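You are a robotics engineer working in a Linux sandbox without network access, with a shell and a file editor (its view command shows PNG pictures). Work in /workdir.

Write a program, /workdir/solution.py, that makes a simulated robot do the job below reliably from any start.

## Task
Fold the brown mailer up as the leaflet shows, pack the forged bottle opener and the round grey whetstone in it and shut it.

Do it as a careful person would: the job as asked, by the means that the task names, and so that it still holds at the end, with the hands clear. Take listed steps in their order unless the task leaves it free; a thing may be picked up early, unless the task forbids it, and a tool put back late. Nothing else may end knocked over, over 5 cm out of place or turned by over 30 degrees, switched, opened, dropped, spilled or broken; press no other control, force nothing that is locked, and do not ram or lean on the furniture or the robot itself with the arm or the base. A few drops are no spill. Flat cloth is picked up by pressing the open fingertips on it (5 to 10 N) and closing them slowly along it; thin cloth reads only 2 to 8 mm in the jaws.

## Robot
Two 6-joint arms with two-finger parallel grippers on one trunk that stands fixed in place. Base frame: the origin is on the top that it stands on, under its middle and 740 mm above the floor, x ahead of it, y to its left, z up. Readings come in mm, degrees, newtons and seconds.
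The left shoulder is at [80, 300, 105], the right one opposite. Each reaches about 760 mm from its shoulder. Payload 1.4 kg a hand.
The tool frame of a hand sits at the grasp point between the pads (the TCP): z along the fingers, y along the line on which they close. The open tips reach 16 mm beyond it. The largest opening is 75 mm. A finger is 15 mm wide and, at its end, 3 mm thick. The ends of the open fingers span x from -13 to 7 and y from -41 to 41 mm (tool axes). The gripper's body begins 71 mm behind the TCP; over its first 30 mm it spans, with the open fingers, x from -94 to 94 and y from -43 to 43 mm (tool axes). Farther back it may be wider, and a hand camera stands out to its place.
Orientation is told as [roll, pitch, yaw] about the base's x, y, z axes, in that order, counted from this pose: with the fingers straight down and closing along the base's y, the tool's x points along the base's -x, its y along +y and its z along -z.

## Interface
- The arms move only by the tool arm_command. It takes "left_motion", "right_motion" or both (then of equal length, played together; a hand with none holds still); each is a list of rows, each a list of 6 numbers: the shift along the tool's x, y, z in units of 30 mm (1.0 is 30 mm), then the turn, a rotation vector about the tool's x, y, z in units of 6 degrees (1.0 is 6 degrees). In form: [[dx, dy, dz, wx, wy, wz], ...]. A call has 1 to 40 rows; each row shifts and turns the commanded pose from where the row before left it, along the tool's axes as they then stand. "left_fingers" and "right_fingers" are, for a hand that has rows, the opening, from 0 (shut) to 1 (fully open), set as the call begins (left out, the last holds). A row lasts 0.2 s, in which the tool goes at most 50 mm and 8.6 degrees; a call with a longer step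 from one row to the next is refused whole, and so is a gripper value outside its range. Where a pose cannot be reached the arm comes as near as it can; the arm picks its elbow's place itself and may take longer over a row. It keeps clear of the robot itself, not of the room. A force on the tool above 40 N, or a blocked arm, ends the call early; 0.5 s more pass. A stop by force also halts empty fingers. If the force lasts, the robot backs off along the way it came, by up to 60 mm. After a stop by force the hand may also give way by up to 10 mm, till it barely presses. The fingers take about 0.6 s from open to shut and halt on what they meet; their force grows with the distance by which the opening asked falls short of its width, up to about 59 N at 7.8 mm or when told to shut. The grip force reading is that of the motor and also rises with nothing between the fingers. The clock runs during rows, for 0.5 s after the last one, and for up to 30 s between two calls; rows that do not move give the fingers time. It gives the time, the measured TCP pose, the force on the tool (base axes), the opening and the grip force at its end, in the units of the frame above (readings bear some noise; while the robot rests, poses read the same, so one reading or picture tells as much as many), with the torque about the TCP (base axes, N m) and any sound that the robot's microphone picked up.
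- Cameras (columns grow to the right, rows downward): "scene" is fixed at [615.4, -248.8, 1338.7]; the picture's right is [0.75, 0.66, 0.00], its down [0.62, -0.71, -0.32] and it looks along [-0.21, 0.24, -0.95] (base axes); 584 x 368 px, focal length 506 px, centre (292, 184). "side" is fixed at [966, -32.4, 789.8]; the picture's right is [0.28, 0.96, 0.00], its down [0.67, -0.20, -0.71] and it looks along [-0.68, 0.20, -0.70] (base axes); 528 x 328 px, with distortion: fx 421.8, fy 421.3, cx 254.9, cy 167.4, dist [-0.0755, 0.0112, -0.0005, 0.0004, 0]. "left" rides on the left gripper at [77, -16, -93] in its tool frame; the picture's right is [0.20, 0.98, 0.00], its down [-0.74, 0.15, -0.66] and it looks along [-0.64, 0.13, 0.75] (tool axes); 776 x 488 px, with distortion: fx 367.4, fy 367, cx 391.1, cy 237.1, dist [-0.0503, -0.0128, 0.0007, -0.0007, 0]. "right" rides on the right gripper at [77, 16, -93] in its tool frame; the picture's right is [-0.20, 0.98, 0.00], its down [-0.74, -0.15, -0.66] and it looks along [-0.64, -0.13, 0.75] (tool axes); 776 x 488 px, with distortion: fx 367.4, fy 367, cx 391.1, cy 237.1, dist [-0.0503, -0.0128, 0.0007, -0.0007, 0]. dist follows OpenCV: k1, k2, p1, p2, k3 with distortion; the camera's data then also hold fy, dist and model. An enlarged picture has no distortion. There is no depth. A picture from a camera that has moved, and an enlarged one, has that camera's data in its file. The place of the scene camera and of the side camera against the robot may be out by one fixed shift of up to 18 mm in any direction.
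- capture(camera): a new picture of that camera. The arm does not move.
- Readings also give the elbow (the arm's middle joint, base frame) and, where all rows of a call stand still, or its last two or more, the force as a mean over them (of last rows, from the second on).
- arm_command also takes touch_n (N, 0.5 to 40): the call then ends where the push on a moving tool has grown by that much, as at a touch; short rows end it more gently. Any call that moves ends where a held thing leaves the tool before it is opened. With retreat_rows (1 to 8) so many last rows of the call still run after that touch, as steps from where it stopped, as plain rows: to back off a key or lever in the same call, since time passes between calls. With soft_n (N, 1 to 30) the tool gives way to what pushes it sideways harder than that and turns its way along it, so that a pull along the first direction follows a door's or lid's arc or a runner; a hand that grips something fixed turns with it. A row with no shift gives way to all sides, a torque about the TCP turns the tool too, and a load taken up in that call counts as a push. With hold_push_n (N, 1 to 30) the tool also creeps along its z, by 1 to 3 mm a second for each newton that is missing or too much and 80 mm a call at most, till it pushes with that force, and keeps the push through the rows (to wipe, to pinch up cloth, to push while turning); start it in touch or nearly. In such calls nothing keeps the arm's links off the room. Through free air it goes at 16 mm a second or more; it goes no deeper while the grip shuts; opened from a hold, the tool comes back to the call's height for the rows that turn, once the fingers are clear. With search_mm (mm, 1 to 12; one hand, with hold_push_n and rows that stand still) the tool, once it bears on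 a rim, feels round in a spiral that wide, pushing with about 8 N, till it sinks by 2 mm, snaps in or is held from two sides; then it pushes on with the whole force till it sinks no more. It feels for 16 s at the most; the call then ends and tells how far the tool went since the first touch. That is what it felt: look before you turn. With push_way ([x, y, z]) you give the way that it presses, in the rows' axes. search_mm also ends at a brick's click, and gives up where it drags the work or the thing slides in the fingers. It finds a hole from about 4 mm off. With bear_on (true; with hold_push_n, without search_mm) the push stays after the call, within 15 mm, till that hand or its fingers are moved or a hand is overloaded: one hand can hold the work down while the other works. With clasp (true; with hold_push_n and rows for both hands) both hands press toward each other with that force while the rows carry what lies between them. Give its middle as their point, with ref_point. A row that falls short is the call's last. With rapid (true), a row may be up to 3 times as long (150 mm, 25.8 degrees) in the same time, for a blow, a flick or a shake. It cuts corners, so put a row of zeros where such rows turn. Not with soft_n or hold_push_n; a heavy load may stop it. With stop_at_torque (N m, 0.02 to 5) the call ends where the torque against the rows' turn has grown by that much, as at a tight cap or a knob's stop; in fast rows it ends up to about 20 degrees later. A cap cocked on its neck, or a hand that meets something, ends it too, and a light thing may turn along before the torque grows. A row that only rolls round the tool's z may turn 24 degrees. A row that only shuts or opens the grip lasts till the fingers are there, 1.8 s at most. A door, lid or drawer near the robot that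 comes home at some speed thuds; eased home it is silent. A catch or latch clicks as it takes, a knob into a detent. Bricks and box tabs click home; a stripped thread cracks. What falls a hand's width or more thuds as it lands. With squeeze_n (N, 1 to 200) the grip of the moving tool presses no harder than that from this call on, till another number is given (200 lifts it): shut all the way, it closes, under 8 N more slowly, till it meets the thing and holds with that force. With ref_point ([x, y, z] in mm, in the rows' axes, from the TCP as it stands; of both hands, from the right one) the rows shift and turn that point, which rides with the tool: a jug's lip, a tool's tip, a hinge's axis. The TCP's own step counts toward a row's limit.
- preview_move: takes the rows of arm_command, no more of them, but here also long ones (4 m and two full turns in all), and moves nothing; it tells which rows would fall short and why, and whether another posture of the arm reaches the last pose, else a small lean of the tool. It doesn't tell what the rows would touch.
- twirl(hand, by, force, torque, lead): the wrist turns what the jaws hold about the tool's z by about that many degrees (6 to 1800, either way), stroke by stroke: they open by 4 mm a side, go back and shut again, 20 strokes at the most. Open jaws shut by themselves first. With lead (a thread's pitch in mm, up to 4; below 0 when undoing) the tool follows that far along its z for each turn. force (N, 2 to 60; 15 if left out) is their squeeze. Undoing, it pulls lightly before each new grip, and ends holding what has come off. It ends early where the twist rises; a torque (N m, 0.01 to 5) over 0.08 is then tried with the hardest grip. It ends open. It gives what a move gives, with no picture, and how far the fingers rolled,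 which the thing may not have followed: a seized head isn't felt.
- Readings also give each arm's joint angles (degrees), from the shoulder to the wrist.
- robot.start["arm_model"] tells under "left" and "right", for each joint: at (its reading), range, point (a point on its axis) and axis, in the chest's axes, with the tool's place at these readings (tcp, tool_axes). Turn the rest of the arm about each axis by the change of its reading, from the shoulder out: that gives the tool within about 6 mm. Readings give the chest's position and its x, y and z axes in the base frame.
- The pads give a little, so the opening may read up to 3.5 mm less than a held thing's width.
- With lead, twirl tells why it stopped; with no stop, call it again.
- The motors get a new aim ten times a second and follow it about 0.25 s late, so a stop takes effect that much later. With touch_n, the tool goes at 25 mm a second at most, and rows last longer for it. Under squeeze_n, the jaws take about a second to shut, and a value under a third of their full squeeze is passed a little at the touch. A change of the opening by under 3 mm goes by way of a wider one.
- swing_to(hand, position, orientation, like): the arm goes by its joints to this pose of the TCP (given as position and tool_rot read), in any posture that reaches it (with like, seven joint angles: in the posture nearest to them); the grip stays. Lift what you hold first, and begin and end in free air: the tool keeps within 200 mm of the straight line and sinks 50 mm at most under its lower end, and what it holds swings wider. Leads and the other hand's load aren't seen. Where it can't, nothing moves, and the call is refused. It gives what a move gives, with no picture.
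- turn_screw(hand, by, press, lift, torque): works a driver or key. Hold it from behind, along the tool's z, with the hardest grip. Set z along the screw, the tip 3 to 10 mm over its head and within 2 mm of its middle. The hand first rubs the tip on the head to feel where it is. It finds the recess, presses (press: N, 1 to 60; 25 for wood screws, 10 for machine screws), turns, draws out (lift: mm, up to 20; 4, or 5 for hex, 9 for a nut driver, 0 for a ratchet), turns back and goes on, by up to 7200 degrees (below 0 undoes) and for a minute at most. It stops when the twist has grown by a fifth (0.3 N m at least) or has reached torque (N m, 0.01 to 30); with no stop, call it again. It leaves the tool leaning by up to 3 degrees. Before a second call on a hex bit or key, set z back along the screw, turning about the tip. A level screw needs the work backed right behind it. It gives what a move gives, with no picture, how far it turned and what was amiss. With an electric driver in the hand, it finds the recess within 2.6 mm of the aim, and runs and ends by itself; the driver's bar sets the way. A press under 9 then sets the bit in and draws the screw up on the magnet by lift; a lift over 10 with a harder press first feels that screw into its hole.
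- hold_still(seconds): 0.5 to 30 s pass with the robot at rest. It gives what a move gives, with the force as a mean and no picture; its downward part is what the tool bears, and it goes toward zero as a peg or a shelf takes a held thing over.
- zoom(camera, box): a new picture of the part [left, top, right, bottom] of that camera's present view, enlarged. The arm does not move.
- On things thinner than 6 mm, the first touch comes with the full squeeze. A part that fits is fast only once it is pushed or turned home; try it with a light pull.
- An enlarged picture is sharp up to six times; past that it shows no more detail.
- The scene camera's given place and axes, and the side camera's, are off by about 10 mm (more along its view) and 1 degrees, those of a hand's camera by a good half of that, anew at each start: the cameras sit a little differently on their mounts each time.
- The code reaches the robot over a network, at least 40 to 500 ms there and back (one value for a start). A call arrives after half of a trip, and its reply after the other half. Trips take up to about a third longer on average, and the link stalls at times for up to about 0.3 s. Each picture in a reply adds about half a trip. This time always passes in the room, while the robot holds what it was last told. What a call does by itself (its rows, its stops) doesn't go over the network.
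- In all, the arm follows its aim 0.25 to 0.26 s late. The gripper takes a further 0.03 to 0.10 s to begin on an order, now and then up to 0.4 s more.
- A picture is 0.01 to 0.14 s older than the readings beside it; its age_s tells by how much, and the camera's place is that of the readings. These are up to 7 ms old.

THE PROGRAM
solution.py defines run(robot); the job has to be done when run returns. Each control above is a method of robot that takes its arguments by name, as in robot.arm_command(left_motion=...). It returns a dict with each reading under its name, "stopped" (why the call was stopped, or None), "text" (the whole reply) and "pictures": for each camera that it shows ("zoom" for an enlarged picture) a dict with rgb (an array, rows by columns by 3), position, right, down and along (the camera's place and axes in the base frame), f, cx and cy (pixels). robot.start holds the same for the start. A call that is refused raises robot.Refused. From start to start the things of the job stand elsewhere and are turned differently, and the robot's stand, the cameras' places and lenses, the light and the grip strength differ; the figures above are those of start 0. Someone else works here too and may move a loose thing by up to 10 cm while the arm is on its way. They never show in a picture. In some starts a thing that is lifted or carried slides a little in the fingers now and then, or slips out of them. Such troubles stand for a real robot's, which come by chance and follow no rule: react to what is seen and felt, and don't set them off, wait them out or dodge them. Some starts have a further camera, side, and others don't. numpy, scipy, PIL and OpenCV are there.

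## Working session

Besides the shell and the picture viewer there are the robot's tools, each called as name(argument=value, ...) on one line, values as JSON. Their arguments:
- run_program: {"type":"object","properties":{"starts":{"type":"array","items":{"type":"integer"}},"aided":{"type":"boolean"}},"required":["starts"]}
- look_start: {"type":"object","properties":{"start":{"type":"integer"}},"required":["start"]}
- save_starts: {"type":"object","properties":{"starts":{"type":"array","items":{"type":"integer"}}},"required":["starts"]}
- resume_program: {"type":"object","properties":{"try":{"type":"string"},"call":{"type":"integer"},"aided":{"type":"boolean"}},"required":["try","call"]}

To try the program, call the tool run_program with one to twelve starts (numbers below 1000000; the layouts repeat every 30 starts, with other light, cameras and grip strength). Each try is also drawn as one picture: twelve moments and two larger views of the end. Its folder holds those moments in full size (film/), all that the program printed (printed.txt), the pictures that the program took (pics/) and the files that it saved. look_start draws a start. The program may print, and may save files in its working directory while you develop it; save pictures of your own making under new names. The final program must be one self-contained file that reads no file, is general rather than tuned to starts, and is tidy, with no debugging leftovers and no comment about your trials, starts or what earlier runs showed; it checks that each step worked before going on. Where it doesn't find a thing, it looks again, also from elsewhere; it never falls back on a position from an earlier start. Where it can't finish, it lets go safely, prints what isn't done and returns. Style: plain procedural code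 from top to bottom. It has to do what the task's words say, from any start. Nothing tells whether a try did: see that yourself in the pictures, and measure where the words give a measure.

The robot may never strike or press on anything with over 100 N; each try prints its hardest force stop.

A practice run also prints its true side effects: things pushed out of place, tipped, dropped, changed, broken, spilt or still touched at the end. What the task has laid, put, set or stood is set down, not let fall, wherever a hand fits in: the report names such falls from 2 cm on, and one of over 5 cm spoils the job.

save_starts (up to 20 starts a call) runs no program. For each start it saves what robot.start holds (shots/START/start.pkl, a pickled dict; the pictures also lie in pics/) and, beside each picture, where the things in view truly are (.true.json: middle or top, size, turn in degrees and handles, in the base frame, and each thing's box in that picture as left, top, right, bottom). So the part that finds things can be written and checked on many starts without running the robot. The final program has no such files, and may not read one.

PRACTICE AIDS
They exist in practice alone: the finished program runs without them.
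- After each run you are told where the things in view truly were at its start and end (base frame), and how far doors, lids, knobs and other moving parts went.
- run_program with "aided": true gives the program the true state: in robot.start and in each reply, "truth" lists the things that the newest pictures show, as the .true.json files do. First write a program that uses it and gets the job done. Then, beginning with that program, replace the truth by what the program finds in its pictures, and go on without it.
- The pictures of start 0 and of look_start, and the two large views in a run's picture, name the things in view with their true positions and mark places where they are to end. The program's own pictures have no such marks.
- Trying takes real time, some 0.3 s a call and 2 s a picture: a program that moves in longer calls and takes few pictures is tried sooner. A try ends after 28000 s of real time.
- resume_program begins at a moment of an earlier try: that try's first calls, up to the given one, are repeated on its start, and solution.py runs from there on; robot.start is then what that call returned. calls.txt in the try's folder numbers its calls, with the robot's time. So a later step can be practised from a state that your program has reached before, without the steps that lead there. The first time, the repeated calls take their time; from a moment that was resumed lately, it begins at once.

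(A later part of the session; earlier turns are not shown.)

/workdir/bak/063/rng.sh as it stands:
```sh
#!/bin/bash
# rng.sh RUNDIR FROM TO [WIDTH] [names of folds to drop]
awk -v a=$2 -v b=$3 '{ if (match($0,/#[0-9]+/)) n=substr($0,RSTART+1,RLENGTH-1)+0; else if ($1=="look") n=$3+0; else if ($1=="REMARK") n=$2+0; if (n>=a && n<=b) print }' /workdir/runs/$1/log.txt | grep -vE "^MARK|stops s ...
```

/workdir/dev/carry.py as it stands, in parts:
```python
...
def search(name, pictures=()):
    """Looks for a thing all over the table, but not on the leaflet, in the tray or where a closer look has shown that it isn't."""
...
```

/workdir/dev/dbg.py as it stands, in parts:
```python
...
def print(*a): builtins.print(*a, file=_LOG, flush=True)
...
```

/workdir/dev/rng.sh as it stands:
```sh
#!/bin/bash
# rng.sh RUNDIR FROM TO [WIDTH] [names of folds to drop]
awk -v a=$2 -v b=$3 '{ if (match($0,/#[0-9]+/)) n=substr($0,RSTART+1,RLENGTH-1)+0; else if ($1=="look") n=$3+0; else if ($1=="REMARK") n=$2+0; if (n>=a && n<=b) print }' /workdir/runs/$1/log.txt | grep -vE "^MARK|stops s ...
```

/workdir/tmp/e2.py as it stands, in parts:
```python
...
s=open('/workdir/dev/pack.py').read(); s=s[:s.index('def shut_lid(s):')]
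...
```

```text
truly, at the end (base frame, mm): brown mailer middle [250.0, 18.0, 2.0], turned -84.0 degrees; forged bottle opener middle [239.0, 20.0, 12.0], turned 82.0 degrees; brown mailer inside top [254.0, 18.0, 3.0], turned -84.0 degrees; round grey whetstone middle [269.0, -25.0, 12.0], turned 71.0 degrees; brown mailer left wall top middle [240.0, 113.0, 60.0], turned to 93.2 degrees (shut 90.0, open 0.0); brown mailer right wall top middle [260.0, -77.0, 61.0], turned to 90.1 degrees (shut 90.0, open 0.0); brown mailer left outer wall middle [239.0, 116.0, 31.0], turned to 89.5 degrees (shut 90.0, open 0.0); brown mailer right outer wall middle [260.0, -80.0, 31.0], turned to 89.5 degrees (shut 90.0, open 0.0); brown mailer left inner wall middle [240.0, 109.0, 31.0], turned to 86.1 degrees (shut 90.0, open 0.0); brown mailer right front ear middle [230.0, -80.0, 30.0], turned to 89.4 degrees (shut 90.0, open 0.0); brown mailer left front ear middle [210.0, 109.0, 30.0], turned to 89.4 degrees (shut 90.0, open 0.0); brown mailer right inner wall middle [259.0, -73.0, 32.0], turned to 89.2 degrees (shut 90.0, open 0.0); brown mailer left lid wing middle [242.0, 103.0, 37.0], turned to 93.4 degrees (shut 90.0, open 0.0); brown mailer left back ear middle [269.0, 116.0, 29.0], turned to 89.5 degrees (shut 90.0, open 0.0); brown mailer right lid wing middle [260.0, -67.0, 37.0], turned to 92.9 degrees (shut 90.0, open 0.0); brown mailer right back ear middle [289.0, -74.0, 29.0], turned to 89.5 degrees (shut 90.0, open 0.0)
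truly, parts that move: brown mailer left inner wall turns from 90 (shut) to 0 (open) degrees: 0 at the start, 0 to 118 on the way, 86.1 at the end; brown mailer left front ear turns from 90 (shut) to 0 (open) degrees: -0 at the start, -3.2 to 142.5 on the way, 89.4 at the end; brown mailer left wall top turns from 90 (shut) to 0 (open) degrees: 0 at the start, 0 to 98.3 on the way, 93.2 at the end; brown mailer left outer wall turns from 90 (shut) to 0 (open) degrees: -0 at the start, -0.1 to 90.4 on the way, 89.5 at the end; brown mailer left back ear turns from 90 (shut) to 0 (open) degrees: 0 at the start, -0.1 to 148.7 on the way, 89.5 at the end; brown mailer front wall turns from 90 (shut) to 0 (open) degrees: -0 at the start, -1.7 to 136.1 on the way, 89 at the end; brown mailer left lid wing turns from 90 (shut) to 0 (open) degrees: 0 at the start, -2.8 to 158.1 on the way, 93.4 at the end; brown mailer right lid wing turns from 90 (shut) to 0 (open) degrees: 0 at the start, 0 to 157.1 on the way, 92.9 at the end

start 128: the program ran to its end; ended at 850 s after 431 calls; force stops 1, the hardest at 40 N; side effects: none; picture: runs/070_start128/film.png
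truly, at the start (base frame, mm): brown mailer middle [461.0, 159.0, 2.0], turned 38.0 degrees; forged bottle opener middle [163.0, -116.0, 9.0], turned -122.0 degrees; brown mailer inside top [459.0, 162.0, 3.0], turned 38.0 degrees; round grey whetstone middle [681.0, 385.0, 9.0], turned 21.0 degrees; leaflet middle [281.0, 515.0, 133.0], turned 28.0 degrees; brown mailer left front ear middle [418.0, 23.0, 2.0], turned to -0.0 degrees (shut 90.0, open 0.0); brown mailer tuck flap middle [313.0, 348.0, 2.0], turned to -0.0 degrees (shut 90.0, open 0.0); brown mailer left inner wall middle [309.0, 40.0, 2.0], turned to 0.0 degrees (shut 90.0, open 0.0); brown mailer left wall top middle [335.0, 60.0, 2.0], turned to 0.0 degrees (shut 90.0, open 0.0); brown mailer left outer wall middle [361.0, 80.0, 2.0], turned to -0.0 degrees (shut 90.0, open 0.0); brown mailer front wall middle [512.0, 95.0, 2.0], turned to -0.0 degrees (shut 90.0, open 0.0); brown mailer lid middle [361.0, 287.0, 2.0], turned to -0.0 degrees (shut 90.0, open 0.0); brown mailer right lid wing middle [446.0, 354.0, 2.0], turned to 0.0 degrees (shut 90.0, open 0.0)
truly, at the end (base frame, mm): brown mailer middle [249.0, 5.0, 2.0], turned -89.0 degrees; forged bottle opener middle [240.0, -20.0, 12.0], turned -77.0 degrees; brown mailer inside top [253.0, 5.0, 3.0], turned -89.0 degrees; round grey whetstone middle [257.0, 31.0, 21.0], turned 8.0 degrees; brown mailer left wall top middle [247.0, 100.0, 60.0], turned to 93.1 degrees (shut 90.0, open 0.0); brown mailer right wall top middle [251.0, -90.0, 60.0], turned to 92.1 degrees (shut 90.0, open 0.0); brown mailer left outer wall middle [247.0, 103.0, 31.0], turned to 89.5 degrees (shut 90.0, open 0.0); brown mailer right outer wall middle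 [251.0, -94.0, 31.0], turned to 89.5 degrees (shut 90.0, open 0.0); brown mailer left lid wing middle [246.0, 92.0, 40.0], turned to 90.1 degrees (shut 90.0, open 0.0); brown mailer left front ear middle [217.0, 99.0, 30.0], turned to 89.4 degrees (shut 90.0, open 0.0); brown mailer left inner wall middle [247.0, 96.0, 31.0], turned to 86.2 degrees (shut 90.0, open 0.0); brown mailer right lid wing middle [250.0, -81.0, 40.0], turned to 93.3 degrees (shut 90.0, open 0.0); brown mailer right inner wall middle [251.0, -87.0, 31.0], turned to 87.2 degrees (shut 90.0, open 0.0); brown mailer right front ear middle [221.0, -91.0, 30.0], turned to 89.4 degrees (shut 90.0, open 0.0); brown mailer left back ear middle [276.0, 101.0, 29.0], turned to 89.5 degrees (shut 90.0, open 0.0); brown mailer right back ear middle [280.0, -90.0, 29.0], turned to 89.5 degrees (shut 90.0, open 0.0)
truly, parts that move: brown mailer left front ear turns from 90 (shut) to 0 (open) degrees: -0 at the start, -0.6 to 147.3 on the way, 89.4 at the end; brown mailer tuck flap turns from 90 (shut) to 0 (open) degrees: -0 at the start, -8 to 134 on the way, 91.2 at the end; brown mailer left inner wall turns from 90 (shut) to 0 (open) degrees: 0 at the start, 0 to 119.2 on the way, 86.2 at the end; brown mailer left wall top turns from 90 (shut) to 0 (open) degrees: 0 at the start, 0 to 99.4 on the way, 93.1 at the end; brown mailer left outer wall turns from 90 (shut) to 0 (open) degrees: -0 at the start, -0 to 90.4 on the way, 89.5 at the end; brown mailer front wall turns from 90 (shut) to 0 (open) degrees: -0 at the start, -0 to 134.5 on the way, 89.1 at the end; brown mailer lid turns from 90 (shut) to 0 (open) degrees: -0 at the start, -3.8 to 88.4 on the way, 88.4 at the end; brown mailer right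 lid wing turns from 90 (shut) to 0 (open) degrees: 0 at the start, -0.2 to 157.8 on the way, 93.3 at the end

start 130: the program ran to its end; ended at 889 s after 452 calls; force stops 0; side effects: none; picture: runs/070_start130/film.png
truly, at the start (base frame, mm): brown mailer middle [395.0, 111.0, 2.0], turned 63.0 degrees; forged bottle opener middle [168.0, 24.0, 9.0], turned -69.0 degrees; brown mailer inside top [391.0, 112.0, 3.0], turned 63.0 degrees; round grey whetstone middle [652.0, 352.0, 9.0], turned 17.0 degrees; leaflet middle [389.0, 589.0, 133.0], turned 30.0 degrees; brown mailer left inner wall middle [307.0, -61.0, 2.0], turned to 0.0 degrees (shut 90.0, open 0.0); brown mailer left front ear middle [413.0, -31.0, 2.0], turned to -0.0 degrees (shut 90.0, open 0.0); brown mailer left wall top middle [321.0, -33.0, 2.0], turned to 0.0 degrees (shut 90.0, open 0.0); brown mailer left outer wall middle [336.0, -3.0, 2.0], turned to -0.0 degrees (shut 90.0, open 0.0); brown mailer left back ear middle [269.0, 42.0, 2.0], turned to 0.0 degrees (shut 90.0, open 0.0); brown mailer front wall middle [467.0, 73.0, 2.0], turned to -0.0 degrees (shut 90.0, open 0.0); brown mailer right lid wing middle [299.0, 281.0, 2.0], turned to 0.0 degrees (shut 90.0, open 0.0); brown mailer left lid wing middle [200.0, 88.0, 2.0], turned to 0.0 degrees (shut 90.0, open 0.0); brown mailer tuck flap middle [182.0, 219.0, 2.0], turned to -0.0 degrees (shut 90.0, open 0.0)
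truly, at the end (base frame, mm): brown mailer middle [222.0, 4.0, 2.0], turned -95.0 degrees; forged bottle opener middle [205.0, -19.0, 12.0], turned -84.0 degrees; brown mailer inside top [226.0, 3.0, 3.0], turned -95.0 degrees; round grey whetstone middle [235.0, 36.0, 12.0], turned 5.0 degrees; brown mailer left wall top middle [230.0, 98.0, 60.0], turned to 93.6 degrees (shut 90.0, open 0.0); brown mailer right wall top middle [213.0, -91.0, 61.0], turned to 87.0 degrees (shut 90.0, open 0.0); brown mailer left outer wall middle [231.0, 102.0, 31.0], turned to 89.5 degrees (shut 90.0, open 0.0); brown mailer left lid wing middle [227.0, 89.0, 45.0], turned to 95.0 degrees (shut 90.0, open 0.0); brown mailer left inner wall middle [230.0, 95.0, 31.0], turned to 85.7 degrees (shut 90.0, open 0.0); brown mailer right outer wall middle [213.0, -94.0, 31.0], turned to 89.5 degrees (shut 90.0, open 0.0); brown mailer left front ear middle [201.0, 101.0, 30.0], turned to 89.4 degrees (shut 90.0, open 0.0); brown mailer left back ear middle [259.0, 96.0, 29.0], turned to 89.5 degrees (shut 90.0, open 0.0); brown mailer right back ear middle [242.0, -94.0, 29.0], turned to 89.5 degrees (shut 90.0, open 0.0); brown mailer right lid wing middle [212.0, -82.0, 45.0], turned to 91.5 degrees (shut 90.0, open 0.0); brown mailer right inner wall middle [213.0, -87.0, 32.0], turned to 92.3 degrees (shut 90.0, open 0.0); brown mailer right front ear middle [183.0, -88.0, 30.0], turned to 89.4 degrees (shut 90.0, open 0.0)
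truly, parts that move: brown mailer left inner wall turns from 90 (shut) to 0 (open) degrees: 0 at the start, 0 to 119.5 on the way, 85.7 at the end; brown mailer left front ear turns from 90 (shut) to 0 (open) degrees: -0 at the start, -5.3 to 146.5 on the way, 89.4 at the end; brown mailer left wall top turns from 90 (shut) to 0 (open) degrees: 0 at the start, 0 to 98.5 on the way, 93.6 at the end; brown mailer left outer wall turns from 90 (shut) to 0 (open) degrees: -0 at the start, -0.3 to 90.4 on the way, 89.5 at the end; brown mailer left back ear turns from 90 (shut) to 0 (open) degrees: 0 at the start, -0.1 to 135.6 on the way, 89.5 at the end; brown mailer front wall turns from 90 (shut) to 0 (open) degrees: -0 at the start, -0.3 to 137.3 on the way, 89.1 at the end; brown mailer right lid wing turns from 90 (shut) to 0 (open) degrees: 0 at the start, 0 to 154.7 on the way, 91.5 at the end; brown mailer left lid wing turns from 90 (shut) to 0 (open) degrees: 0 at the start, -1.5 to 160.4 on the way, 95 at the end

start 132: the program ran to its end; ended at 766 s after 399 calls; force stops 0; side effects: none; picture: runs/070_start132/film.png
truly, at the start (base frame, mm): brown mailer middle [401.0, 96.0, 2.0], turned 72.0 degrees; forged bottle opener middle [184.0, -88.0, 9.0], turned 12.0 degrees; brown mailer inside top [398.0, 97.0, 3.0], turned 72.0 degrees; round grey whetstone middle [621.0, 354.0, 9.0], turned -30.0 degrees; leaflet middle [366.0, 520.0, 133.0], turned 26.0 degrees; brown mailer left inner wall middle [341.0, -88.0, 2.0], turned to 0.0 degrees (shut 90.0, open 0.0); brown mailer left wall top middle [351.0, -57.0, 2.0], turned to 0.0 degrees (shut 90.0, open 0.0); brown mailer left front ear middle [441.0, -42.0, 2.0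], turned to -0.0 degrees (shut 90.0, open 0.0); brown mailer left outer wall middle [361.0, -26.0, 2.0], turned to -0.0 degrees (shut 90.0, open 0.0); brown mailer left back ear middle [288.0, 9.0, 2.0], turned to 0.0 degrees (shut 90.0, open 0.0); brown mailer front wall middle [479.0, 70.0, 2.0], turned to -0.0 degrees (shut 90.0, open 0.0); brown mailer left lid wing middle [213.0, 44.0, 2.0], turned to 0.0 degrees (shut 90.0, open 0.0); brown mailer right lid wing middle [281.0, 250.0, 2.0], turned to 0.0 degrees (shut 90.0, open 0.0); brown mailer back wall middle [324.0, 122.0, 2.0], turned to -0.0 degrees (shut 90.0, open 0.0)
truly, at the end (base frame, mm): brown mailer middle [261.0, 86.0, 2.0], turned -90.0 degrees; forged bottle opener middle [504.0, 362.0, 9.0], turned 10.0 degrees; brown mailer inside top [265.0, 86.0, 3.0], turned -90.0 degrees; round grey whetstone middle [621.0, 354.0, 9.0], turned -30.0 degrees; brown mailer tuck flap middle [346.0, 86.0, 186.0], turned to 0.2 degrees (shut 90.0, open 0.0); brown mailer left lid wing middle [332.0, 194.0, 110.0], turned to 0.3 degrees (shut 90.0, open 0.0); brown mailer lid middle [332.0, 86.0, 110.0], turned to -0.4 degrees (shut 90.0, open 0.0); leaflet middle [364.0, 522.0, 133.0], turned 25.0 degrees; brown mailer left back ear middle [296.0, 186.0, 33.0], turned to 77.2 degrees (shut 90.0, open 0.0); brown mailer right lid wing middle [333.0, -23.0, 110.0], turned to -1.1 degrees (shut 90.0, open 0.0); brown mailer left inner wall middle [261.0, 279.0, 9.0], turned to 0.2 degrees (shut 90.0, open 0.0); brown mailer left wall top middle [261.0, 246.0, 6.0], turned to 0.0 degrees (shut 90.0, open 0.0); brown mailer left front ear middle [223.0, 183.0, 35.0], turned to 83.7 degrees (shut 90.0, open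 0.0); brown mailer left outer wall middle [261.0, 214.0, 4.0], turned to 4.4 degrees (shut 90.0, open 0.0); brown mailer back wall middle [319.0, 86.0, 31.0], turned to 80.5 degrees (shut 90.0, open 0.0); brown mailer right wall top middle [262.0, -58.0, 43.0], turned to 47.0 degrees (shut 90.0, open 0.0)
truly, parts that move: brown mailer left inner wall turns from 90 (shut) to 0 (open) degrees: 0 at the start, 0 to 2.1 on the way, 0.2 at the end; brown mailer left wall top turns from 90 (shut) to 0 (open) degrees: 0 at the start, 0 to 3.6 on the way, 0 at the end; brown mailer left front ear turns from 90 (shut) to 0 (open) degrees: -0 at the start, -3.1 to 148.3 on the way, 83.7 at the end; brown mailer left outer wall turns from 90 (shut) to 0 (open) degrees: -0 at the start, -0.1 to 17.9 on the way, 4.4 at the end; brown mailer left back ear turns from 90 (shut) to 0 (open) degrees: 0 at the start, -0.1 to 137.6 on the way, 77.2 at the end; brown mailer front wall turns from 90 (shut) to 0 (open) degrees: -0 at the start, -0 to 136.1 on the way, 74.1 at the end; brown mailer left lid wing turns from 90 (shut) to 0 (open) degrees: 0 at the start, -0.1 to 0.5 on the way, 0.3 at the end; brown mailer right lid wing turns from 90 (shut) to 0 (open) degrees: 0 at the start, -3 to 0.4 on the way, -1.1 at the end

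start 133: the program ran to its end; ended at 880 s after 453 calls; force stops 0; side effects: none; picture: runs/070_start133/film.png
truly, at the start (base frame, mm): brown mailer middle [399.0, 119.0, 2.0], turned 68.0 degrees; forged bottle opener middle [159.0, -190.0, 9.0], turned -161.0 degrees; brown mailer inside top [396.0, 121.0, 3.0], turned 68.0 degrees; round grey whetstone middle [631.0, 230.0, 9.0], turned 73.0 degrees; brown mailer right back ear middle [369.0, 259.0, 2.0], turned to 0.0 degrees (shut 90.0, open 0.0); brown mailer right wall top middle [459.0, 269.0, 2.0], turned to 0.0 degrees (shut 90.0, open 0.0); brown mailer right inner wall middle [471.0, 298.0, 2.0], turned to 0.0 degrees (shut 90.0, open 0.0); brown mailer right outer wall middle [447.0, 238.0, 2.0], turned to -0.0 degrees (shut 90.0, open 0.0); brown mailer right lid wing middle [289.0, 281.0, 2.0], turned to 0.0 degrees (shut 90.0, open 0.0); brown mailer right front ear middle [518.0, 199.0, 2.0], turned to -0.0 degrees (shut 90.0, open 0.0); brown mailer back wall middle [323.0, 150.0, 2.0], turned to -0.0 degrees (shut 90.0, open 0.0); brown mailer lid middle [249.0, 180.0, 2.0], turned to -0.0 degrees (shut 90.0, open 0.0); brown mailer front wall middle [475.0, 89.0, 2.0], turned to -0.0 degrees (shut 90.0, open 0.0); brown mailer tuck flap middle [177.0, 208.0, 2.0], turned to -0.0 degrees (shut 90.0, open 0.0); brown mailer left inner wall middle [327.0, -60.0, 2.0], turned to 0.0 degrees (shut 90.0, open 0.0); leaflet middle [307.0, 572.0, 133.0], turned 29.0 degrees
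truly, at the end (base frame, mm): brown mailer middle [259.0, 2.0, 2.0], turned -88.0 degrees; forged bottle opener middle [246.0, -23.0, 12.0], turned -76.0 degrees; brown mailer inside top [263.0, 2.0, 3.0], turned -88.0 degrees; round grey whetstone middle [269.0, 41.0, 12.0], turned 82.0 degrees; brown mailer left wall top middle [256.0, 97.0, 60.0], turned to 92.4 degrees (shut 90.0, open 0.0); brown mailer right wall top middle [262.0, -94.0, 61.0], turned to 88.7 degrees (shut 90.0, open 0.0); brown mailer left outer wall middle [256.0, 100.0, 31.0], turned to 89.5 degrees (shut 90.0, open 0.0); brown mailer right outer wall middle [262.0, -97.0, 31.0], turned to 89.5 degrees (shut 90.0, open 0.0); brown mailer left front ear middle [226.0, 96.0, 30.0], turned to 89.4 degrees (shut 90.0, open 0.0); brown mailer left lid wing middle [256.0, 88.0, 39.0], turned to 90.9 degrees (shut 90.0, open 0.0); brown mailer left inner wall middle [256.0, 93.0, 31.0], turned to 86.9 degrees (shut 90.0, open 0.0); brown mailer left back ear middle [285.0, 98.0, 29.0], turned to 89.5 degrees (shut 90.0, open 0.0); brown mailer right inner wall middle [262.0, -90.0, 32.0], turned to 90.6 degrees (shut 90.0, open 0.0); brown mailer right front ear middle [232.0, -94.0, 30.0], turned to 89.4 degrees (shut 90.0, open 0.0); brown mailer right lid wing middle [262.0, -82.0, 39.0], turned to 99.4 degrees (shut 90.0, open 0.0); brown mailer right back ear middle [291.0, -93.0, 29.0], turned to 89.5 degrees (shut 90.0, open 0.0)
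truly, parts that move: brown mailer right back ear turns from 90 (shut) to 0 (open) degrees: 0 at the start, -1.8 to 143 on the way, 89.5 at the end; brown mailer right wall top turns from 90 (shut) to 0 (open) degrees: 0 at the start, 0 to 98.4 on the way, 88.7 at the end; brown mailer right inner wall turns from 90 (shut) to 0 (open) degrees: 0 at the start, 0 to 119.8 on the way, 90.6 at the end; brown mailer right outer wall turns from 90 (shut) to 0 (open) degrees: -0 at the start, -2.6 to 90.4 on the way, 89.5 at the end; brown mailer right lid wing turns from 90 (shut) to 0 (open) degrees: 0 at the start, -2.7 to 165.9 on the way, 99.4 at the end; brown mailer right front ear turns from 90 (shut) to 0 (open) degrees: -0 at the start, -5.5 to 140.9 on the way, 89.4 at the end; brown mailer back wall turns from 90 (shut) to 0 (open) degrees: -0 at the start, -0.1 to 138.5 on the way, 91.3 at the end; brown mailer lid turns from 90 (shut) to 0 (open) degrees: -0 at the start, -5.7 to 88.8 on the way, 88.8 at the end

start 136: the program ran to its end; ended at 570 s after 281 calls; force stops 0; side effects: none; picture: runs/070_start136/film.png
truly, at the start (base frame, mm): brown mailer middle [193.0, 226.0, 2.0], turned 93.0 degrees; forged bottle opener middle [180.0, -188.0, 9.0], turned -104.0 degrees; brown mailer inside top [189.0, 226.0, 3.0], turned 93.0 degrees; round grey whetstone middle [81.0, 469.0, 9.0], turned 105.0 degrees; brown mailer front wall middle [275.0, 230.0, 2.0], turned to -0.0 degrees (shut 90.0, open 0.0); brown mailer right front ear middle [268.0, 348.0, 2.0], turned to -0.0 degrees (shut 90.0, open 0.0); brown mailer left front ear middle [280.0, 112.0, 2.0], turned to -0.0 degrees (shut 90.0, open 0.0); brown mailer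 right outer wall middle [187.0, 354.0, 2.0], turned to -0.0 degrees (shut 90.0, open 0.0); brown mailer right wall top middle [186.0, 387.0, 2.0], turned to 0.0 degrees (shut 90.0, open 0.0); brown mailer right inner wall middle [184.0, 419.0, 2.0], turned to 0.0 degrees (shut 90.0, open 0.0); brown mailer left outer wall middle [200.0, 98.0, 2.0], turned to -0.0 degrees (shut 90.0, open 0.0); brown mailer right back ear middle [107.0, 340.0, 2.0], turned to 0.0 degrees (shut 90.0, open 0.0); brown mailer back wall middle [111.0, 222.0, 2.0], turned to -0.0 degrees (shut 90.0, open 0.0); brown mailer left wall top middle [201.0, 65.0, 2.0], turned to 0.0 degrees (shut 90.0, open 0.0); brown mailer left inner wall middle [203.0, 33.0, 2.0], turned to 0.0 degrees (shut 90.0, open 0.0); brown mailer left back ear middle [119.0, 104.0, 2.0], turned to 0.0 degrees (shut 90.0, open 0.0)
truly, at the end (base frame, mm): brown mailer middle [215.0, 5.0, 2.0], turned -87.0 degrees; forged bottle opener middle [247.0, -336.0, 9.0], turned -152.0 degrees; brown mailer inside top [219.0, 5.0, 3.0], turned -87.0 degrees; round grey whetstone middle [81.0, 469.0, 9.0], turned 105.0 degrees; brown mailer left lid wing middle [293.0, 117.0, 107.0], turned to 0.7 degrees (shut 90.0, open 0.0); brown mailer right lid wing middle [303.0, -100.0, 107.0], turned to 0.4 degrees (shut 90.0, open 0.0); brown mailer tuck flap middle [320.0, 9.0, 181.0], turned to 0.3 degrees (shut 90.0, open 0.0); brown mailer lid middle [298.0, 9.0, 107.0], turned to 0.2 degrees (shut 90.0, open 0.0); brown mailer left back ear middle [270.0, 125.0, 29.0], turned to 0.5 degrees (shut 90.0, open 0.0); brown mailer right back ear middle [259.0, -95.0, 35.0], turned to 73.0 degrees (shut 90.0, open 0.0); brown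 mailer right inner wall middle [223.0, -188.0, 2.0], turned to -0.1 degrees (shut 90.0, open 0.0); brown mailer left inner wall middle [206.0, 198.0, 2.0], turned to 0.1 degrees (shut 90.0, open 0.0); brown mailer right wall top middle [222.0, -156.0, 2.0], turned to 0.5 degrees (shut 90.0, open 0.0); brown mailer left wall top middle [208.0, 166.0, 2.0], turned to 0.2 degrees (shut 90.0, open 0.0); brown mailer right outer wall middle [220.0, -123.0, 2.0], turned to 0.0 degrees (shut 90.0, open 0.0); brown mailer right front ear middle [178.0, -96.0, 36.0], turned to 80.0 degrees (shut 90.0, open 0.0)
truly, parts that move: brown mailer front wall turns from 90 (shut) to 0 (open) degrees: -0 at the start, -0.3 to 135.1 on the way, 69.5 at the end; brown mailer right front ear turns from 90 (shut) to 0 (open) degrees: -0 at the start, -1.5 to 142.4 on the way, 80 at the end; brown mailer left front ear turns from 90 (shut) to 0 (open) degrees: -0 at the start, -1.5 to 0.3 on the way, -1.3 at the end; brown mailer right outer wall turns from 90 (shut) to 0 (open) degrees: -0 at the start, -2.5 to 0.9 on the way, 0 at the end; brown mailer right wall top turns from 90 (shut) to 0 (open) degrees: 0 at the start, 0 to 1 on the way, 0.5 at the end; brown mailer right inner wall turns from 90 (shut) to 0 (open) degrees: 0 at the start, -0.1 to 0 on the way, -0.1 at the end; brown mailer left outer wall turns from 90 (shut) to 0 (open) degrees: -0 at the start, -0.1 to 1.3 on the way, 0 at the end; brown mailer right back ear turns from 90 (shut) to 0 (open) degrees: 0 at the start, -1.4 to 130.4 on the way, 73 at the end

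start 138: the program ran to its end; ended at 850 s after 442 calls; force stops 0; side effects: none; picture: runs/070_start138/film.png
truly, at the start (base frame, mm): brown mailer middle [133.0, -148.0, 2.0], turned 7.0 degrees; forged bottle opener middle [215.0, -399.0, 9.0], turned -2.0 degrees; brown mailer inside top [132.0, -145.0, 3.0], turned 7.0 degrees; round grey whetstone middle [150.0, 164.0, 9.0], turned -168.0 degrees; brown mailer front wall middle [143.0, -230.0, 2.0], turned to -0.0 degrees (shut 90.0, open 0.0); brown mailer right lid wing middle [220.0, 26.0, 2.0], turned to 0.0 degrees (shut 90.0, open 0.0); brown mailer left front ear middle [25.0, -243.0, 2.0], turned to -0.0 degrees (shut 90.0, open 0.0); brown mailer right front ear middle [259.0, -214.0, 2.0], turned to -0.0 degrees (shut 90.0, open 0.0); brown mailer tuck flap middle [103.0, 89.0, 2.0], turned to -0.0 degrees (shut 90.0, open 0.0); brown mailer right back ear middle [240.0, -54.0, 2.0], turned to 0.0 degrees (shut 90.0, open 0.0); brown mailer lid middle [113.0, 13.0, 2.0], turned to -0.0 degrees (shut 90.0, open 0.0); brown mailer left outer wall middle [5.0, -164.0, 2.0], turned to -0.0 degrees (shut 90.0, open 0.0); brown mailer left wall top middle [-27.0, -168.0, 2.0], turned to 0.0 degrees (shut 90.0, open 0.0); brown mailer right outer wall middle [260.0, -133.0, 2.0], turned to -0.0 degrees (shut 90.0, open 0.0); brown mailer right inner wall middle [324.0, -125.0, 2.0], turned to -0.0 degrees (shut 90.0, open 0.0); brown mailer left inner wall middle [-59.0, -172.0, 2.0], turned to 0.0 degrees (shut 90.0, open 0.0)
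truly, at the end (base frame, mm): brown mailer middle [244.0, 6.0, 2.0], turned -92.0 degrees; brown mailer inside top [248.0, 6.0, 3.0], turned -92.0 degrees; round grey whetstone middle [257.0, -31.0, 12.0], turned -104.0 degrees; brown mailer left wall top middle [247.0, 102.0, 60.0], turned to 93.1 degrees (shut 90.0, open 0.0); brown mailer right wall top middle [240.0, -89.0, 61.0], turned to 90.9 degrees (shut 90.0, open 0.0); brown mailer left outer wall middle [247.0, 105.0, 31.0], turned to 89.5 degrees (shut 90.0, open 0.0); brown mailer right outer wall middle [240.0, -92.0, 31.0], turned to 89.5 degrees (shut 90.0, open 0.0); brown mailer left front ear middle [217.0, 103.0, 30.0], turned to 89.4 degrees (shut 90.0, open 0.0); brown mailer left inner wall middle [247.0, 98.0, 31.0], turned to 86.2 degrees (shut 90.0, open 0.0); brown mailer left lid wing middle [247.0, 91.0, 39.0], turned to 95.7 degrees (shut 90.0, open 0.0); brown mailer right lid wing middle [240.0, -80.0, 39.0], turned to 91.9 degrees (shut 90.0, open 0.0); brown mailer left back ear middle [276.0, 100.0, 29.0], turned to 89.5 degrees (shut 90.0, open 0.0); brown mailer right inner wall middle [240.0, -85.0, 31.0], turned to 88.4 degrees (shut 90.0, open 0.0); brown mailer right front ear middle [210.0, -87.0, 30.0], turned to 89.4 degrees (shut 90.0, open 0.0); brown mailer right back ear middle [269.0, -90.0, 29.0], turned to 89.5 degrees (shut 90.0, open 0.0); brown mailer lid middle [244.0, 6.0, 61.0], turned to 88.5 degrees (shut 90.0, open 0.0)
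truly, parts that move: brown mailer front wall turns from 90 (shut) to 0 (open) degrees: -0 at the start, -1.9 to 136.2 on the way, 89.1 at the end; brown mailer right lid wing turns from 90 (shut) to 0 (open) degrees: 0 at the start, -0.9 to 155.8 on the way, 91.9 at the end; brown mailer left front ear turns from 90 (shut) to 0 (open) degrees: -0 at the start, -3.2 to 144.2 on the way, 89.4 at the end; brown mailer right front ear turns from 90 (shut) to 0 (open) degrees: -0 at the start, -3.2 to 140.3 on the way, 89.4 at the end; brown mailer tuck flap turns from 90 (shut) to 0 (open) degrees: -0 at the start, -9.2 to 132.2 on the way, 91 at the end; brown mailer right back ear turns from 90 (shut) to 0 (open) degrees: 0 at the start, -1.1 to 141.2 on the way, 89.5 at the end; brown mailer lid turns from 90 (shut) to 0 (open) degrees: -0 at the start, -3.8 to 88.6 on the way, 88.5 at the end; brown mailer left outer wall turns from 90 (shut) to 0 (open) degrees: -0 at the start, -0.1 to 90.4 on the way, 89.5 at the end
```

```bash
cd /workdir; for d in runs/070_*; do echo "$d: $(grep -c DONE $d/log.txt) $(grep -E "Trouble|Not done|passed its|Error" $d/log.txt | cut -c1-110 | tr '\n' '|')"; grep -h "DONE shut" $d/log.txt | grep -oE " (lid|tuck)=[0-9]+" | tr '\n' ' '; done; echo; n=$(grep -m1 "MARK s8" runs/070_start132/log.txt | cut -d' ' -f3); dev/rng.sh 070_start132 $n $((n+42)) 170
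```

```text
runs/070_start120: 18 
runs/070_start121: 18    REMARK 328 ['stopped in row 7 (left hand): the force on the tool passed its limit at 40 N (the readings are|
runs/070_start123: 18 
runs/070_start125: 18 Trouble: a move was stopped: out of reach.|
runs/070_start128: 18    REMARK 83 ['stopped in row 3 (right hand): the force on the tool passed its limit at 40 N (the readings are|
runs/070_start130: 18 
runs/070_start132: 8 Trouble: the side wall's tabs did not click.|Trouble: the side wall's tabs did not click.|Trouble: the side wall is not between the fingers.|Trouble: the side wall is not between the fingers.|Not done: lock the right side wall|
runs/070_start133: 18 
runs/070_start136: 7 Trouble: the bottle opener slipped out of the fingers.|Trouble: a move was stopped: out of reach.|Trouble: a move was stopped: out of reach.|Trouble: a move was stopped: out of reach.|Trouble: a move was stopped: out of reach.|Not done: turn the left ears in|
runs/070_start138: 18 
runs/070_start69: 18 
runs/070_start97: 18 Trouble: the bottle opener slipped out of the fingers.|   REMARK 439 ['stopped in row 7 (left hand): the force on the tool passed its limit at 40 N (the readings are|

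DONE turn the left ears in #182 | [235 8 -86] fe-=84 be-=77 be+=80 fe+=79
 look left 184 699 0.80 [235.9 2. -87.5] front=69(0)
holding #186 L [-41 -64 29] w2 off [-3 0 -2] | [235 8 -86] fe-=84 be-=77 front=69 back=71 be+=80 fe+=79
 look right 189 704 0.80 [252.3 36.2 -89.6] back=72(0)
shifted #189 R [248 6 81] w24 off [0 -1 0] L [-40 -61 31] w2 off [-4 -1 -1] | [250 42 -88] 2.0 1 fe-=84 be-=77 front=76 back=71 fe+=79
tipped #190 L [-58 -59 55] w2 off [-2 1 1] | [252 52 -88] 47.0 23 top-=4 fe-=83 outer-=18 be-=77 front=77 back=71 fe+=79
lowered #192 R [153 -6 17] w24 off [-1 -1 -2] L [-43 -59 25] w2 off [-5 0 -7] | [252 42 -87] fe-=83 outer-=6 be-=77 front=77 back=71 inner+=7 be+=80 top+=8 outer+=39 fe+=
raised #193 R [123 -4 47] w24 off [-1 1 1] | [252 42 -87] fe-=83 outer-=6 be-=77 front=77 back=71 be+=84 outer+=77 fe+=86
over #195 R [86 1 55] w60 off [1 3 5] L [-40 -51 28] w2 off [-2 0 -6] | [252 42 -87] fe-=83 outer-=6 be-=77 front=92 back=71 inner+=27 be+=100 top+=67 outer+=90 fe+=90
caught #196 R [80 1 55] w48 off [-3 4 3] L [-40 -52 28] w2 off [-2 0 -6] | [252 42 -87] fe-=83 outer-=6 be-=77 front=92 back=71 inner+=34 be+=100 top+=67 outer+=90 fe+=90
 look left 202 552 0.65 [254.8 39.5 -90.4] front=82(0) back=73(0) front ear-=83(1) back ear-=78(1)
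 look left 204 293 0.42 [255.7 38. -90.6] front=81(1) back=73(1) front ear-=82(1) back ear-=79(1)
landed #205 L [-104 4 56] w52 off [-3 0 0] | [253 45 -88] fe-=83 outer-=5 be-=77 front=82 inner+=34 be+=97 top+=67 outer+=89 fe+=89
eased #206 L [-104 4 56] w52 off [-3 0 0] R [83 2 76] w48 off [1 2 2] | [253 45 -88] fe-=83 outer-=5 be-=77 inner+=23 be+=88 top+=52 outer+=86 fe+=89
pressed #207 L [-105 -4 50] w38 off [-6 -5 -1] | [253 45 -88] fe-=86 outer-=5 be-=76 inner+=23 be+=89 top+=52 outer+=86 fe+=89
pressed #208 L [-103 -5 43] w25 off [-8 -5 -4] | [254 45 -89] fe-=91 outer-=5 be-=83 wing+=-3 inner+=23 be+=89 top+=52 outer+=85 fe+=88
caught again #209 L [-103 -7 41] w24 off [-8 -7 -5] R [80 0 53] w48 off [-1 3 1] | [254 45 -89] fe-=93 outer-=5 be-=84 inner+=32 be+=89 top+=77 outer+=84 fe+=88
pinch #210 R [80 1 51] w39 off [-6 4 4] | [254 45 -89] fe-=93 outer-=5 be-=85 inner+=44 be+=89 top+=75 outer+=85 fe+=88
pinch #211 R [85 1 48] w35 off [-3 5 4] | [255 46 -90] fe-=95 outer-=5 be-=86 inner+=56 be+=89 top+=74 outer+=86 fe+=89
pinch #212 R [90 0 45] w30 off [0 5 2] | [254 46 -90] fe-=95 outer-=5 be-=86 inner+=60 be+=89 top+=84 outer+=89 fe+=89
pinch #213 R [95 -3 44] w27 off [3 3 1] | [253 46 -90] fe-=96 outer-=5 be-=86 inner+=70 be+=89 top+=86 outer+=89 fe+=91
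shut #214 R [95 0 51] w12 off [0 3 5] | [254 48 -90] 4.0 2 fe-=100 outer-=5 be-=90 inner+=112 be+=90 top+=68 outer+=90 fe+=90
roll #215 R [93 1 52] w10 off [-1 4 6] | [255 48 -90] 4.0 2 fe-=100 outer-=5 be-=90 inner+=120 be+=90 top+=60 outer+=90 fe+=90
roll #216 R [93 2 51] w8 off [-1 5 4] | [256 48 -89] 3.0 1 fe-=99 outer-=5 be-=89 inner+=120 be+=90 top+=59 outer+=90 fe+=90
back #217 R [93 -1 46] w11 off [0 -3 -5] | [255 49 -90] fe-=100 outer-=5 be-=90 inner+=114 be+=90 top+=66 outer+=90 fe+=90
back #218 R [92 -3 46] w12 off [-1 -5 -5] | [254 50 -91] fe-=102 outer-=5 be-=91 inner+=113 be+=90 top+=67 outer+=90 fe+=90
back #219 R [84 -3 45] w13 off [-9 -5 -5] | [256 59 -91] fe-=117 outer-=5 be-=77 front=83 inner+=114 be+=90 top+=66 outer+=90 fe+=90
back #220 R [83 -2 45] w13 off [-10 -4 -5] | [256 60 -91] fe-=119 outer-=5 be-=77 front=83 inner+=114 be+=90 top+=66 outer+=90 fe+=90
deeper #222 R [95 -2 43] w28 off [4 1 2] | [254 41 -89] fe-=86 outer-=5 be-=77 front=82 inner+=92 be+=89 top+=63 outer+=88 fe+=89
shut #223 R [96 -3 41] w13 off [4 0 0] | [254 46 -89] fe-=93 outer-=5 be-=77 inner+=113 be+=90 top+=67 outer+=90 fe+=90
roll #224 R [87 0 47] w9 off [-5 3 6] | [254 54 -89] 4.0 2 fe-=107 outer-=5 be-=77 inner+=120 be+=90 top+=60 outer+=90 fe+=90
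```

```bash
cd /workdir; cat > tmp/s1.py <<'EOF'
import sys,glob,re
for d in sorted(glob.glob('/workdir/runs/%s_*'%sys.argv[1])):
    T=open(d+'/log.txt').read().split('\n')
    i=[k for k,l in enumerate(T) if l.startswith('MARK pressed+')]
    if not i: continue
    out=[]
    for l in T[i[0]-1:]:
        if l.startswith(('opened','RETRY')): break
        m=re.match(r'(caught again|shut|roll|back|deeper) #\d+ t\d+ [LR] \[([^\]]*)\] w(\d+) off \[([^\]]*)\]',l)
        if m:
            top=re.search(r'top\+=(\d+)',l); box=re.search(r'box \[ *(\d+) +(-?\d+)',l)
            out.append('%s(%s w%s|%s t%s y%s)'%(m[1][0],','.join(m[2].split()),m[3],','.join(m[4].split()) if m[1][0]=='c' else '',top[1],box[2]))
        if 'click' in l: out.append('CLICK')
    print(d[-3:],' '.join(out[:9]))
EOF
python3 tmp/s1.py 070; python3 tmp/s1.py 068; sed -n '/MARK pressed+ 209/,/deeper/p' runs/070_start132/log.txt | grep "^    " | head -12
```

```text
120 c(-100,-4,46 w23|-5,-4,0 t84 y44) s(93,-4,56 w15| t76 y45) r(96,-3,50 w9| t64 y46) b(96,-6,47 w10| t69 y46) b(96,-6,46 w11| t76 y46) CLICK b(96,-8,46 w13| t80 y47)
121 c(-98,-3,48 w23|-3,-3,2 t81 y40) s(93,-1,54 w16| t75 y41) r(95,0,51 w10| t62 y41) r(95,0,49 w9| t60 y41) b(94,-3,46 w11| t72 y41) CLICK b(95,-4,46 w13| t80 y42)
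123 c(-100,-1,45 w23|-5,-1,-1 t84 y53) s(94,-3,52 w14| t71 y54) r(95,-3,51 w10| t61 y55) b(95,-7,47 w10| t66 y55) b(95,-7,46 w12| t74 y55) CLICK b(94,-10,46 w13| t80 y56)
125 c(-98,0,49 w23|-2,0,3 t85 y46) s(94,-2,51 w15| t72 y47) r(96,-1,48 w9| t61 y47) b(96,-4,43 w11| t67 y48) b(96,-6,42 w12| t76 y48) CLICK b(95,-8,43 w14| t81 y49)
128 c(-98,-4,46 w23|-3,-4,0 t83 y47) s(93,-7,45 w19| t94 y48) r(96,-7,46 w10| t68 y49) r(96,-6,46 w8| t61 y49) b(95,-9,44 w10| t70 y49) b(96,-9,43 w12| t78 y49) CLICK b(95,-10,43 w12| t80 y49)
130 c(-104,-3,45 w22|-8,-3,-1 t85 y53) s(94,-3,52 w16| t79 y53) r(97,-3,51 w10| t64 y53) r(96,-3,49 w8| t60 y53) b(96,-6,47 w10| t72 y53) b(97,-7,46 w12| t78 y53) CLICK b(96,-10,46 w13| t85 y54)
132 c(-103,-7,41 w24|-8,-7,-5 t77 y45) s(95,0,51 w12| t68 y48) r(93,1,52 w10| t60 y48) r(93,2,51 w8| t59 y48) b(93,-1,46 w11| t66 y49) b(92,-3,46 w12| t67 y50) b(84,-3,45 w13| t66 y59) b(83,-2,45 w13| t66 y60) d(95,-2,43 w28| t63 y41)
133 c(-104,-5,44 w23|-9,-5,-3 t89 y43) s(93,1,54 w15| t74 y43) r(94,3,51 w10| t62 y44) r(93,2,50 w9| t60 y44) b(93,-1,46 w11| t73 y44) CLICK b(93,-2,46 w12| t80 y45)
138 c(-100,-1,45 w22|-5,-1,-1 t84 y34) s(95,-1,51 w15| t74 y35) r(96,-1,51 w10| t61 y35) r(96,-1,48 w8| t60 y35) b(96,-4,45 w11| t71 y35) b(96,-5,44 w12| t78 y35) CLICK b(96,-7,43 w14| t80 y36)
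t69 c(-96,-1,49 w23|-1,-1,3 t82 y33) s(94,-4,55 w17| t80 y34) r(96,-4,51 w10| t63 y35) r(96,-4,50 w9| t60 y35) b(96,-7,47 w11| t71 y35) b(95,-9,46 w13| t78 y36) CLICK b(95,-11,46 w14| t80 y36)
t97 c(-102,-3,46 w22|-7,-3,-1 t88 y47) s(93,-4,53 w16| t78 y48) r(96,-4,50 w10| t68 y48) r(96,-4,50 w8| t61 y48) b(96,-7,46 w11| t73 y48) CLICK b(96,-8,45 w12| t80 y48)
101 s(97,-5,45 w15| t92 y35) r(97,-5,47 w9| t69 y35) b(96,-7,46 w10| t71 y35) b(97,-7,46 w10| t78 y35) CLICK b(97,-7,46 w11| t82 y35)
104 s(96,-3,49 w16| t94 y31) r(98,-4,48 w10| t74 y32) b(98,-5,48 w10| t76 y32) CLICK b(98,-5,47 w11| t82 y32)
107 s(94,-2,54 w15| t71 y41) r(95,-3,51 w10| t61 y41) r(95,-2,49 w9| t60 y41) b(94,-7,45 w11| t71 y42) CLICK b(95,-8,44 w13| t80 y42)
112 s(95,-1,53 w13| t72 y37) r(96,-1,50 w9| t61 y37) b(97,-3,48 w10| t65 y37) b(96,-4,47 w11| t72 y37) CLICK b(96,-5,46 w12| t80 y37)
119 s(95,-4,49 w17| t93 y61) r(96,-4,51 w9| t67 y61) b(95,-6,50 w10| t70 y61) b(95,-7,49 w11| t77 y61) CLICK b(95,-7,49 w12| t84 y61)
t94 s(91,-4,52 w21| t43 y47) r(91,-4,52 w19| t40 y47) r(91,-5,51 w17| t38 y48) r(92,-5,50 w16| t38 y48) r(92,-4,51 w15| t37 y48) r(93,-4,52 w15| t37 y48) b(90,-8,51 w17| t37 y48) b(91,-8,51 w17| t37 y48) b(91,-8,52 w17| t37 y48)
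t97 s(94,-3,52 w16| t76 y44) r(96,-3,49 w10| t64 y45) r(96,-3,47 w9| t60 y45) b(96,-6,45 w10| t71 y45) b(96,-7,45 w12| t79 y45) CLICK b(96,-9,44 w14| t80 y45)
t99 s(94,-3,49 w18| t86 y40) r(96,-3,51 w10| t64 y41) r(96,-4,49 w8| t60 y41) b(95,-8,47 w11| t71 y41) b(95,-8,46 w12| t77 y41) CLICK b(95,-11,46 w13| t85 y42)
        outer=84.6 top=74.8 inner=43.9 grip 1.0 38.7
        outer=86.2 top=73.9 inner=56.5 grip 1.7 34.9
        outer=88.6 top=83.6 inner=60.3 grip 1.3 30.1
        outer=89.3 top=86.1 inner=69.8 grip 2.2 27.0
        outer=90.4 top=68.3 inner=111.6 grip 19.5 11.6
        outer=90.4 top=59.9 inner=119.7 grip 26.9 9.7
        outer=90.4 top=59.1 inner=120.4 grip 31.2 8.3
        outer=90.4 top=66.4 inner=113.5 grip 33.0 11.0
        outer=90.4 top=67.0 inner=112.9 grip 32.4 12.3
        outer=90.4 top=65.8 inner=114.1 grip 34.0 12.8
        outer=90.4 top=65.7 inner=114.2 grip 33.6 13.1
```

```bash
cd /workdir; dev/rng.sh 070_start132 238 345 150 "outer-|top-|inner-|wing" | grep -v "^roll\|^back\|RANGE" | sed -E 's/ (outer|top|inner)-=[-0-9]+//g' | head -64
```

```text
 look left 249 555 0.57 [253.7 47.1 -85.9] front=83(0) back=80(0) outer+=97(1) top+=70(6) inner+=35(7)
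 look right 250 492 0.66 [257.8 49.2 -85.3] front=82(0) back=80(1) outer+=87(1) top+=77(7) inner+=38(8)
 look left 252 461 0.67 [257.5 47.6 -84.8] front=82(0)
holding #254 L [-41 -57 30] w2 off [-3 0 -3] | [255 56 -83] fe-=84 be-=64 front=82 back=82 inner+=106 be+=89 top+=73 outer+=90 fe+=89
 look right 257 518 0.79 [249.6 36. -89.9] back=81(1)
shifted #257 R [255 8 69] w24 off [6 0 -10] L [-39 -54 30] w2 off [-4 0 -3] | [251 44 -88] fe-=84 be-=64 front=82 back=82 inner+=106 top+=73 outer+=90
raised #259 R [91 -8 69] w71 off [4 -1 3] | [249 45 -88] fe-=84 be-=64 front=82 back=82 inner+=106 be+=89 top+=73 outer+=90 fe+=89
over #261 R [76 -8 64] w59 off [1 1 8] L [-45 -51 26] w2 off [-7 0 -7] | [249 45 -88] fe-=84 be-=65 front=91 back=82 inner+=107 be+=90 top+=72 outer+=
caught #262 R [81 -9 60] w48 off [1 -1 8] L [-45 -51 26] w2 off [-7 0 -7] | [249 45 -88] fe-=84 be-=65 front=91 back=82 inner+=107 be+=90 top+=72 oute
 look left 268 422 0.52 [248.3 37.7 -89.8] front=82(1) back=81(1) front ear-=83(1) back ear-=76(2)
 look left 270 307 0.45 [249.7 38. -90. ] front=81(1) back=81(1) front ear-=83(1) back ear-=67(1)
landed #271 L [-110 1 52] w47 off [-5 0 -1] | [247 46 -88] 5.0 2 fe-=83 be-=63 inner+=107 be+=90 top+=72 outer+=90 fe+=90
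eased #272 L [-110 1 52] w47 off [-6 0 -1] R [95 -10 79] w48 off [8 -1 2] | [247 46 -88] 5.0 2 fe-=83 be-=63 inner+=107 be+=90 top+=72 outer+=90 fe+=9
pressed #273 L [-109 -2 48] w34 off [-9 -2 -2] | [247 46 -88] fe-=83 be-=66 inner+=107 be+=90 top+=72 outer+=90 fe+=90
pressed #274 L [-100 -6 44] w23 off [-4 -6 -2] | [247 46 -88] fe-=95 be-=88 inner+=108 be+=90 top+=71 outer+=90 fe+=90
caught again #275 L [-99 -6 44] w23 off [-4 -6 -2] R [82 -10 56] w48 off [0 -1 4] | [247 46 -88] fe-=95 be-=89 inner+=108 be+=90 top+=71 outer+=90 fe+
pinch #276 R [92 -6 45] w41 off [6 -2 -2] | [247 47 -89] fe-=97 be-=91 inner+=108 be+=90 top+=71 outer+=90 fe+=90
pinch #277 R [94 -6 42] w35 off [6 -2 -3] | [247 47 -89] fe-=97 be-=91 inner+=108 be+=90 top+=71 outer+=90 fe+=90
pinch #278 R [93 -6 41] w30 off [2 -1 -2] | [247 47 -89] fe-=97 be-=91 inner+=108 be+=90 top+=72 outer+=90 fe+=90
pinch #279 R [88 -6 43] w27 off [-3 0 0] | [248 42 -89] fe-=90 be-=86 inner+=98 be+=89 top+=65 outer+=89 fe+=89
shut #280 R [96 -6 43] w11 off [1 0 -2] | [248 38 -89] fe-=84 be-=81 inner+=114 be+=90 top+=66 outer+=90 fe+=90
deeper #287 R [99 -4 40] w28 off [6 -1 -1] | [250 27 -89] 3.0 1 fe-=84 be-=77 front=82 inner+=94 be+=89 top+=62 outer+=88 fe+=89
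shut #288 R [98 -5 38] w12 off [4 -2 -3] | [250 35 -89] fe-=83 be-=77 front=82 inner+=113 be+=90 top+=67 outer+=90 fe+=90
deeper #295 R [99 -2 40] w28 off [6 1 -1] | [252 41 -88] fe-=85 be-=77 inner+=109 be+=90 top+=70 outer+=90 fe+=90
shut #296 R [96 -5 36] w12 off [3 -2 -5] | [252 36 -88] fe-=84 be-=77 front=82 inner+=113 be+=90 top+=67 outer+=90 fe+=90
opened #302 R [103 -3 40] w26 off [7 1 -1] | [252 21 -87] 7.0 3 fe-=84 be-=77 front=82 inner+=94 be+=89 top+=63 outer+=88 fe+=89
Trouble: the side wall's tabs did not click.
RETRY #302 | [252 21 -87] 7.0 3 fe-=84 be-=77 front=82 inner+=94 be+=89 top+=63 outer+=88 fe+=89
 again scene [244.6 14.9 -89.9] 0.6726939
 look left 314 672 0.66 [247. 13.7 -92.2] front=81(0) back=81(0) outer+=43(4) top+=74(21) inner+=47(25)
 look right 315 472 0.79 [248.8 14.6 -91.9] front=82(1) back=80(0) outer+=52(0) top+=44(7) inner+=70(7)
 look left 317 493 0.68 [248.1 14. -91.5] front=82(0)
holding #319 L [-40 -57 33] w2 off [-2 0 -1] | [247 21 -90] 3.0 1 fe-=83 be-=77 front=80 back=80 inner+=70 be+=80 top+=45 outer+=52 fe+=79
 look right 322 500 0.86 [250.2 34.6 -90.9] back=79(0)
shifted #322 R [255 13 66] w24 off [8 0 -11] L [-40 -56 33] w2 off [-4 0 0] | [249 42 -89] 3.0 1 fe-=83 be-=77 front=80 back=80 top+=45 outer+=52 fe+=
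raised #324 R [95 -10 67] w72 off [8 -3 1] | [247 45 -89] fe-=83 be-=77 front=81 back=78 inner+=69 be+=81 top+=45 outer+=62 fe+=83
over #326 R [79 -8 58] w60 off [4 0 3] L [-46 -53 27] w2 off [-8 -2 -7] | [247 45 -89] fe-=83 be-=77 front=92 back=77 inner+=69 be+=87 top+=44 outer+=
caught #327 R [84 -8 57] w48 off [4 -1 5] L [-46 -53 27] w2 off [-8 -2 -7] | [247 45 -89] fe-=83 be-=77 front=92 back=77 inner+=69 be+=87 top+=44 oute
 look left 333 633 0.74 [248. 47.7 -92.7] front=82(0) back=77(0) front ear-=83(1) back ear-=76(1)
 look left 335 300 0.43 [249.8 48.1 -92.9] front=81(1) back=77(1) front ear-=82(1) back ear-=76(1)
landed #336 L [-106 1 53] w48 off [-4 0 -1] | [250 64 -91] fe-=82 be-=75 inner+=68 be+=80 top+=44 outer+=59 fe+=83
eased #337 L [-106 2 53] w48 off [-4 0 -1] R [112 -7 76] w48 off [9 1 2] | [250 64 -91] fe-=82 be-=75 inner+=68 be+=80 top+=44 outer+=52 fe+=80
pressed #338 L [-105 0 50] w35 off [-6 -1 -1] | [250 64 -91] fe-=84 be-=78 inner+=68 be+=80 top+=44 outer+=50 fe+=81
pressed #339 L [-100 -1 47] w24 off [-5 -1 1] | [250 64 -91] fe-=90 be-=87 inner+=68 be+=82 top+=44 outer+=48 fe+=81
caught again #340 L [-99 -2 45] w23 off [-4 -2 -1] R [96 -3 64] w48 off [1 5 12] | [252 77 -89] fe-=111 be-=109 back=87 inner+=55 be+=83 top+=64 outer
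pinch #341 R [90 -4 52] w41 off [4 0 5] | [252 78 -89] fe-=113 be-=111 front=85 inner+=68 be+=81 top+=56 outer+=34 fe+=81
pinch #342 R [84 -3 56] w35 off [-4 1 12] | [252 78 -89] fe-=113 be-=111 front=86 inner+=69 be+=81 top+=55 outer+=36 fe+=86
pinch #343 R [86 -4 60] w30 off [-5 2 18] | [252 78 -89] fe-=113 be-=111 front=86 inner+=69 be+=85 top+=55 outer+=38 fe+=90
pinch #344 R [90 -3 64] w27 off [-1 3 21] | [253 78 -89] fe-=114 be-=111 front=86 inner+=70 be+=83 top+=55 outer+=37 fe+=88
shut #345 R [106 -1 68] w0 off [12 2 2] | [253 78 -89] fe-=114 be-=111 front=86 inner+=72 be+=81 top+=47 outer+=32 fe+=78
```

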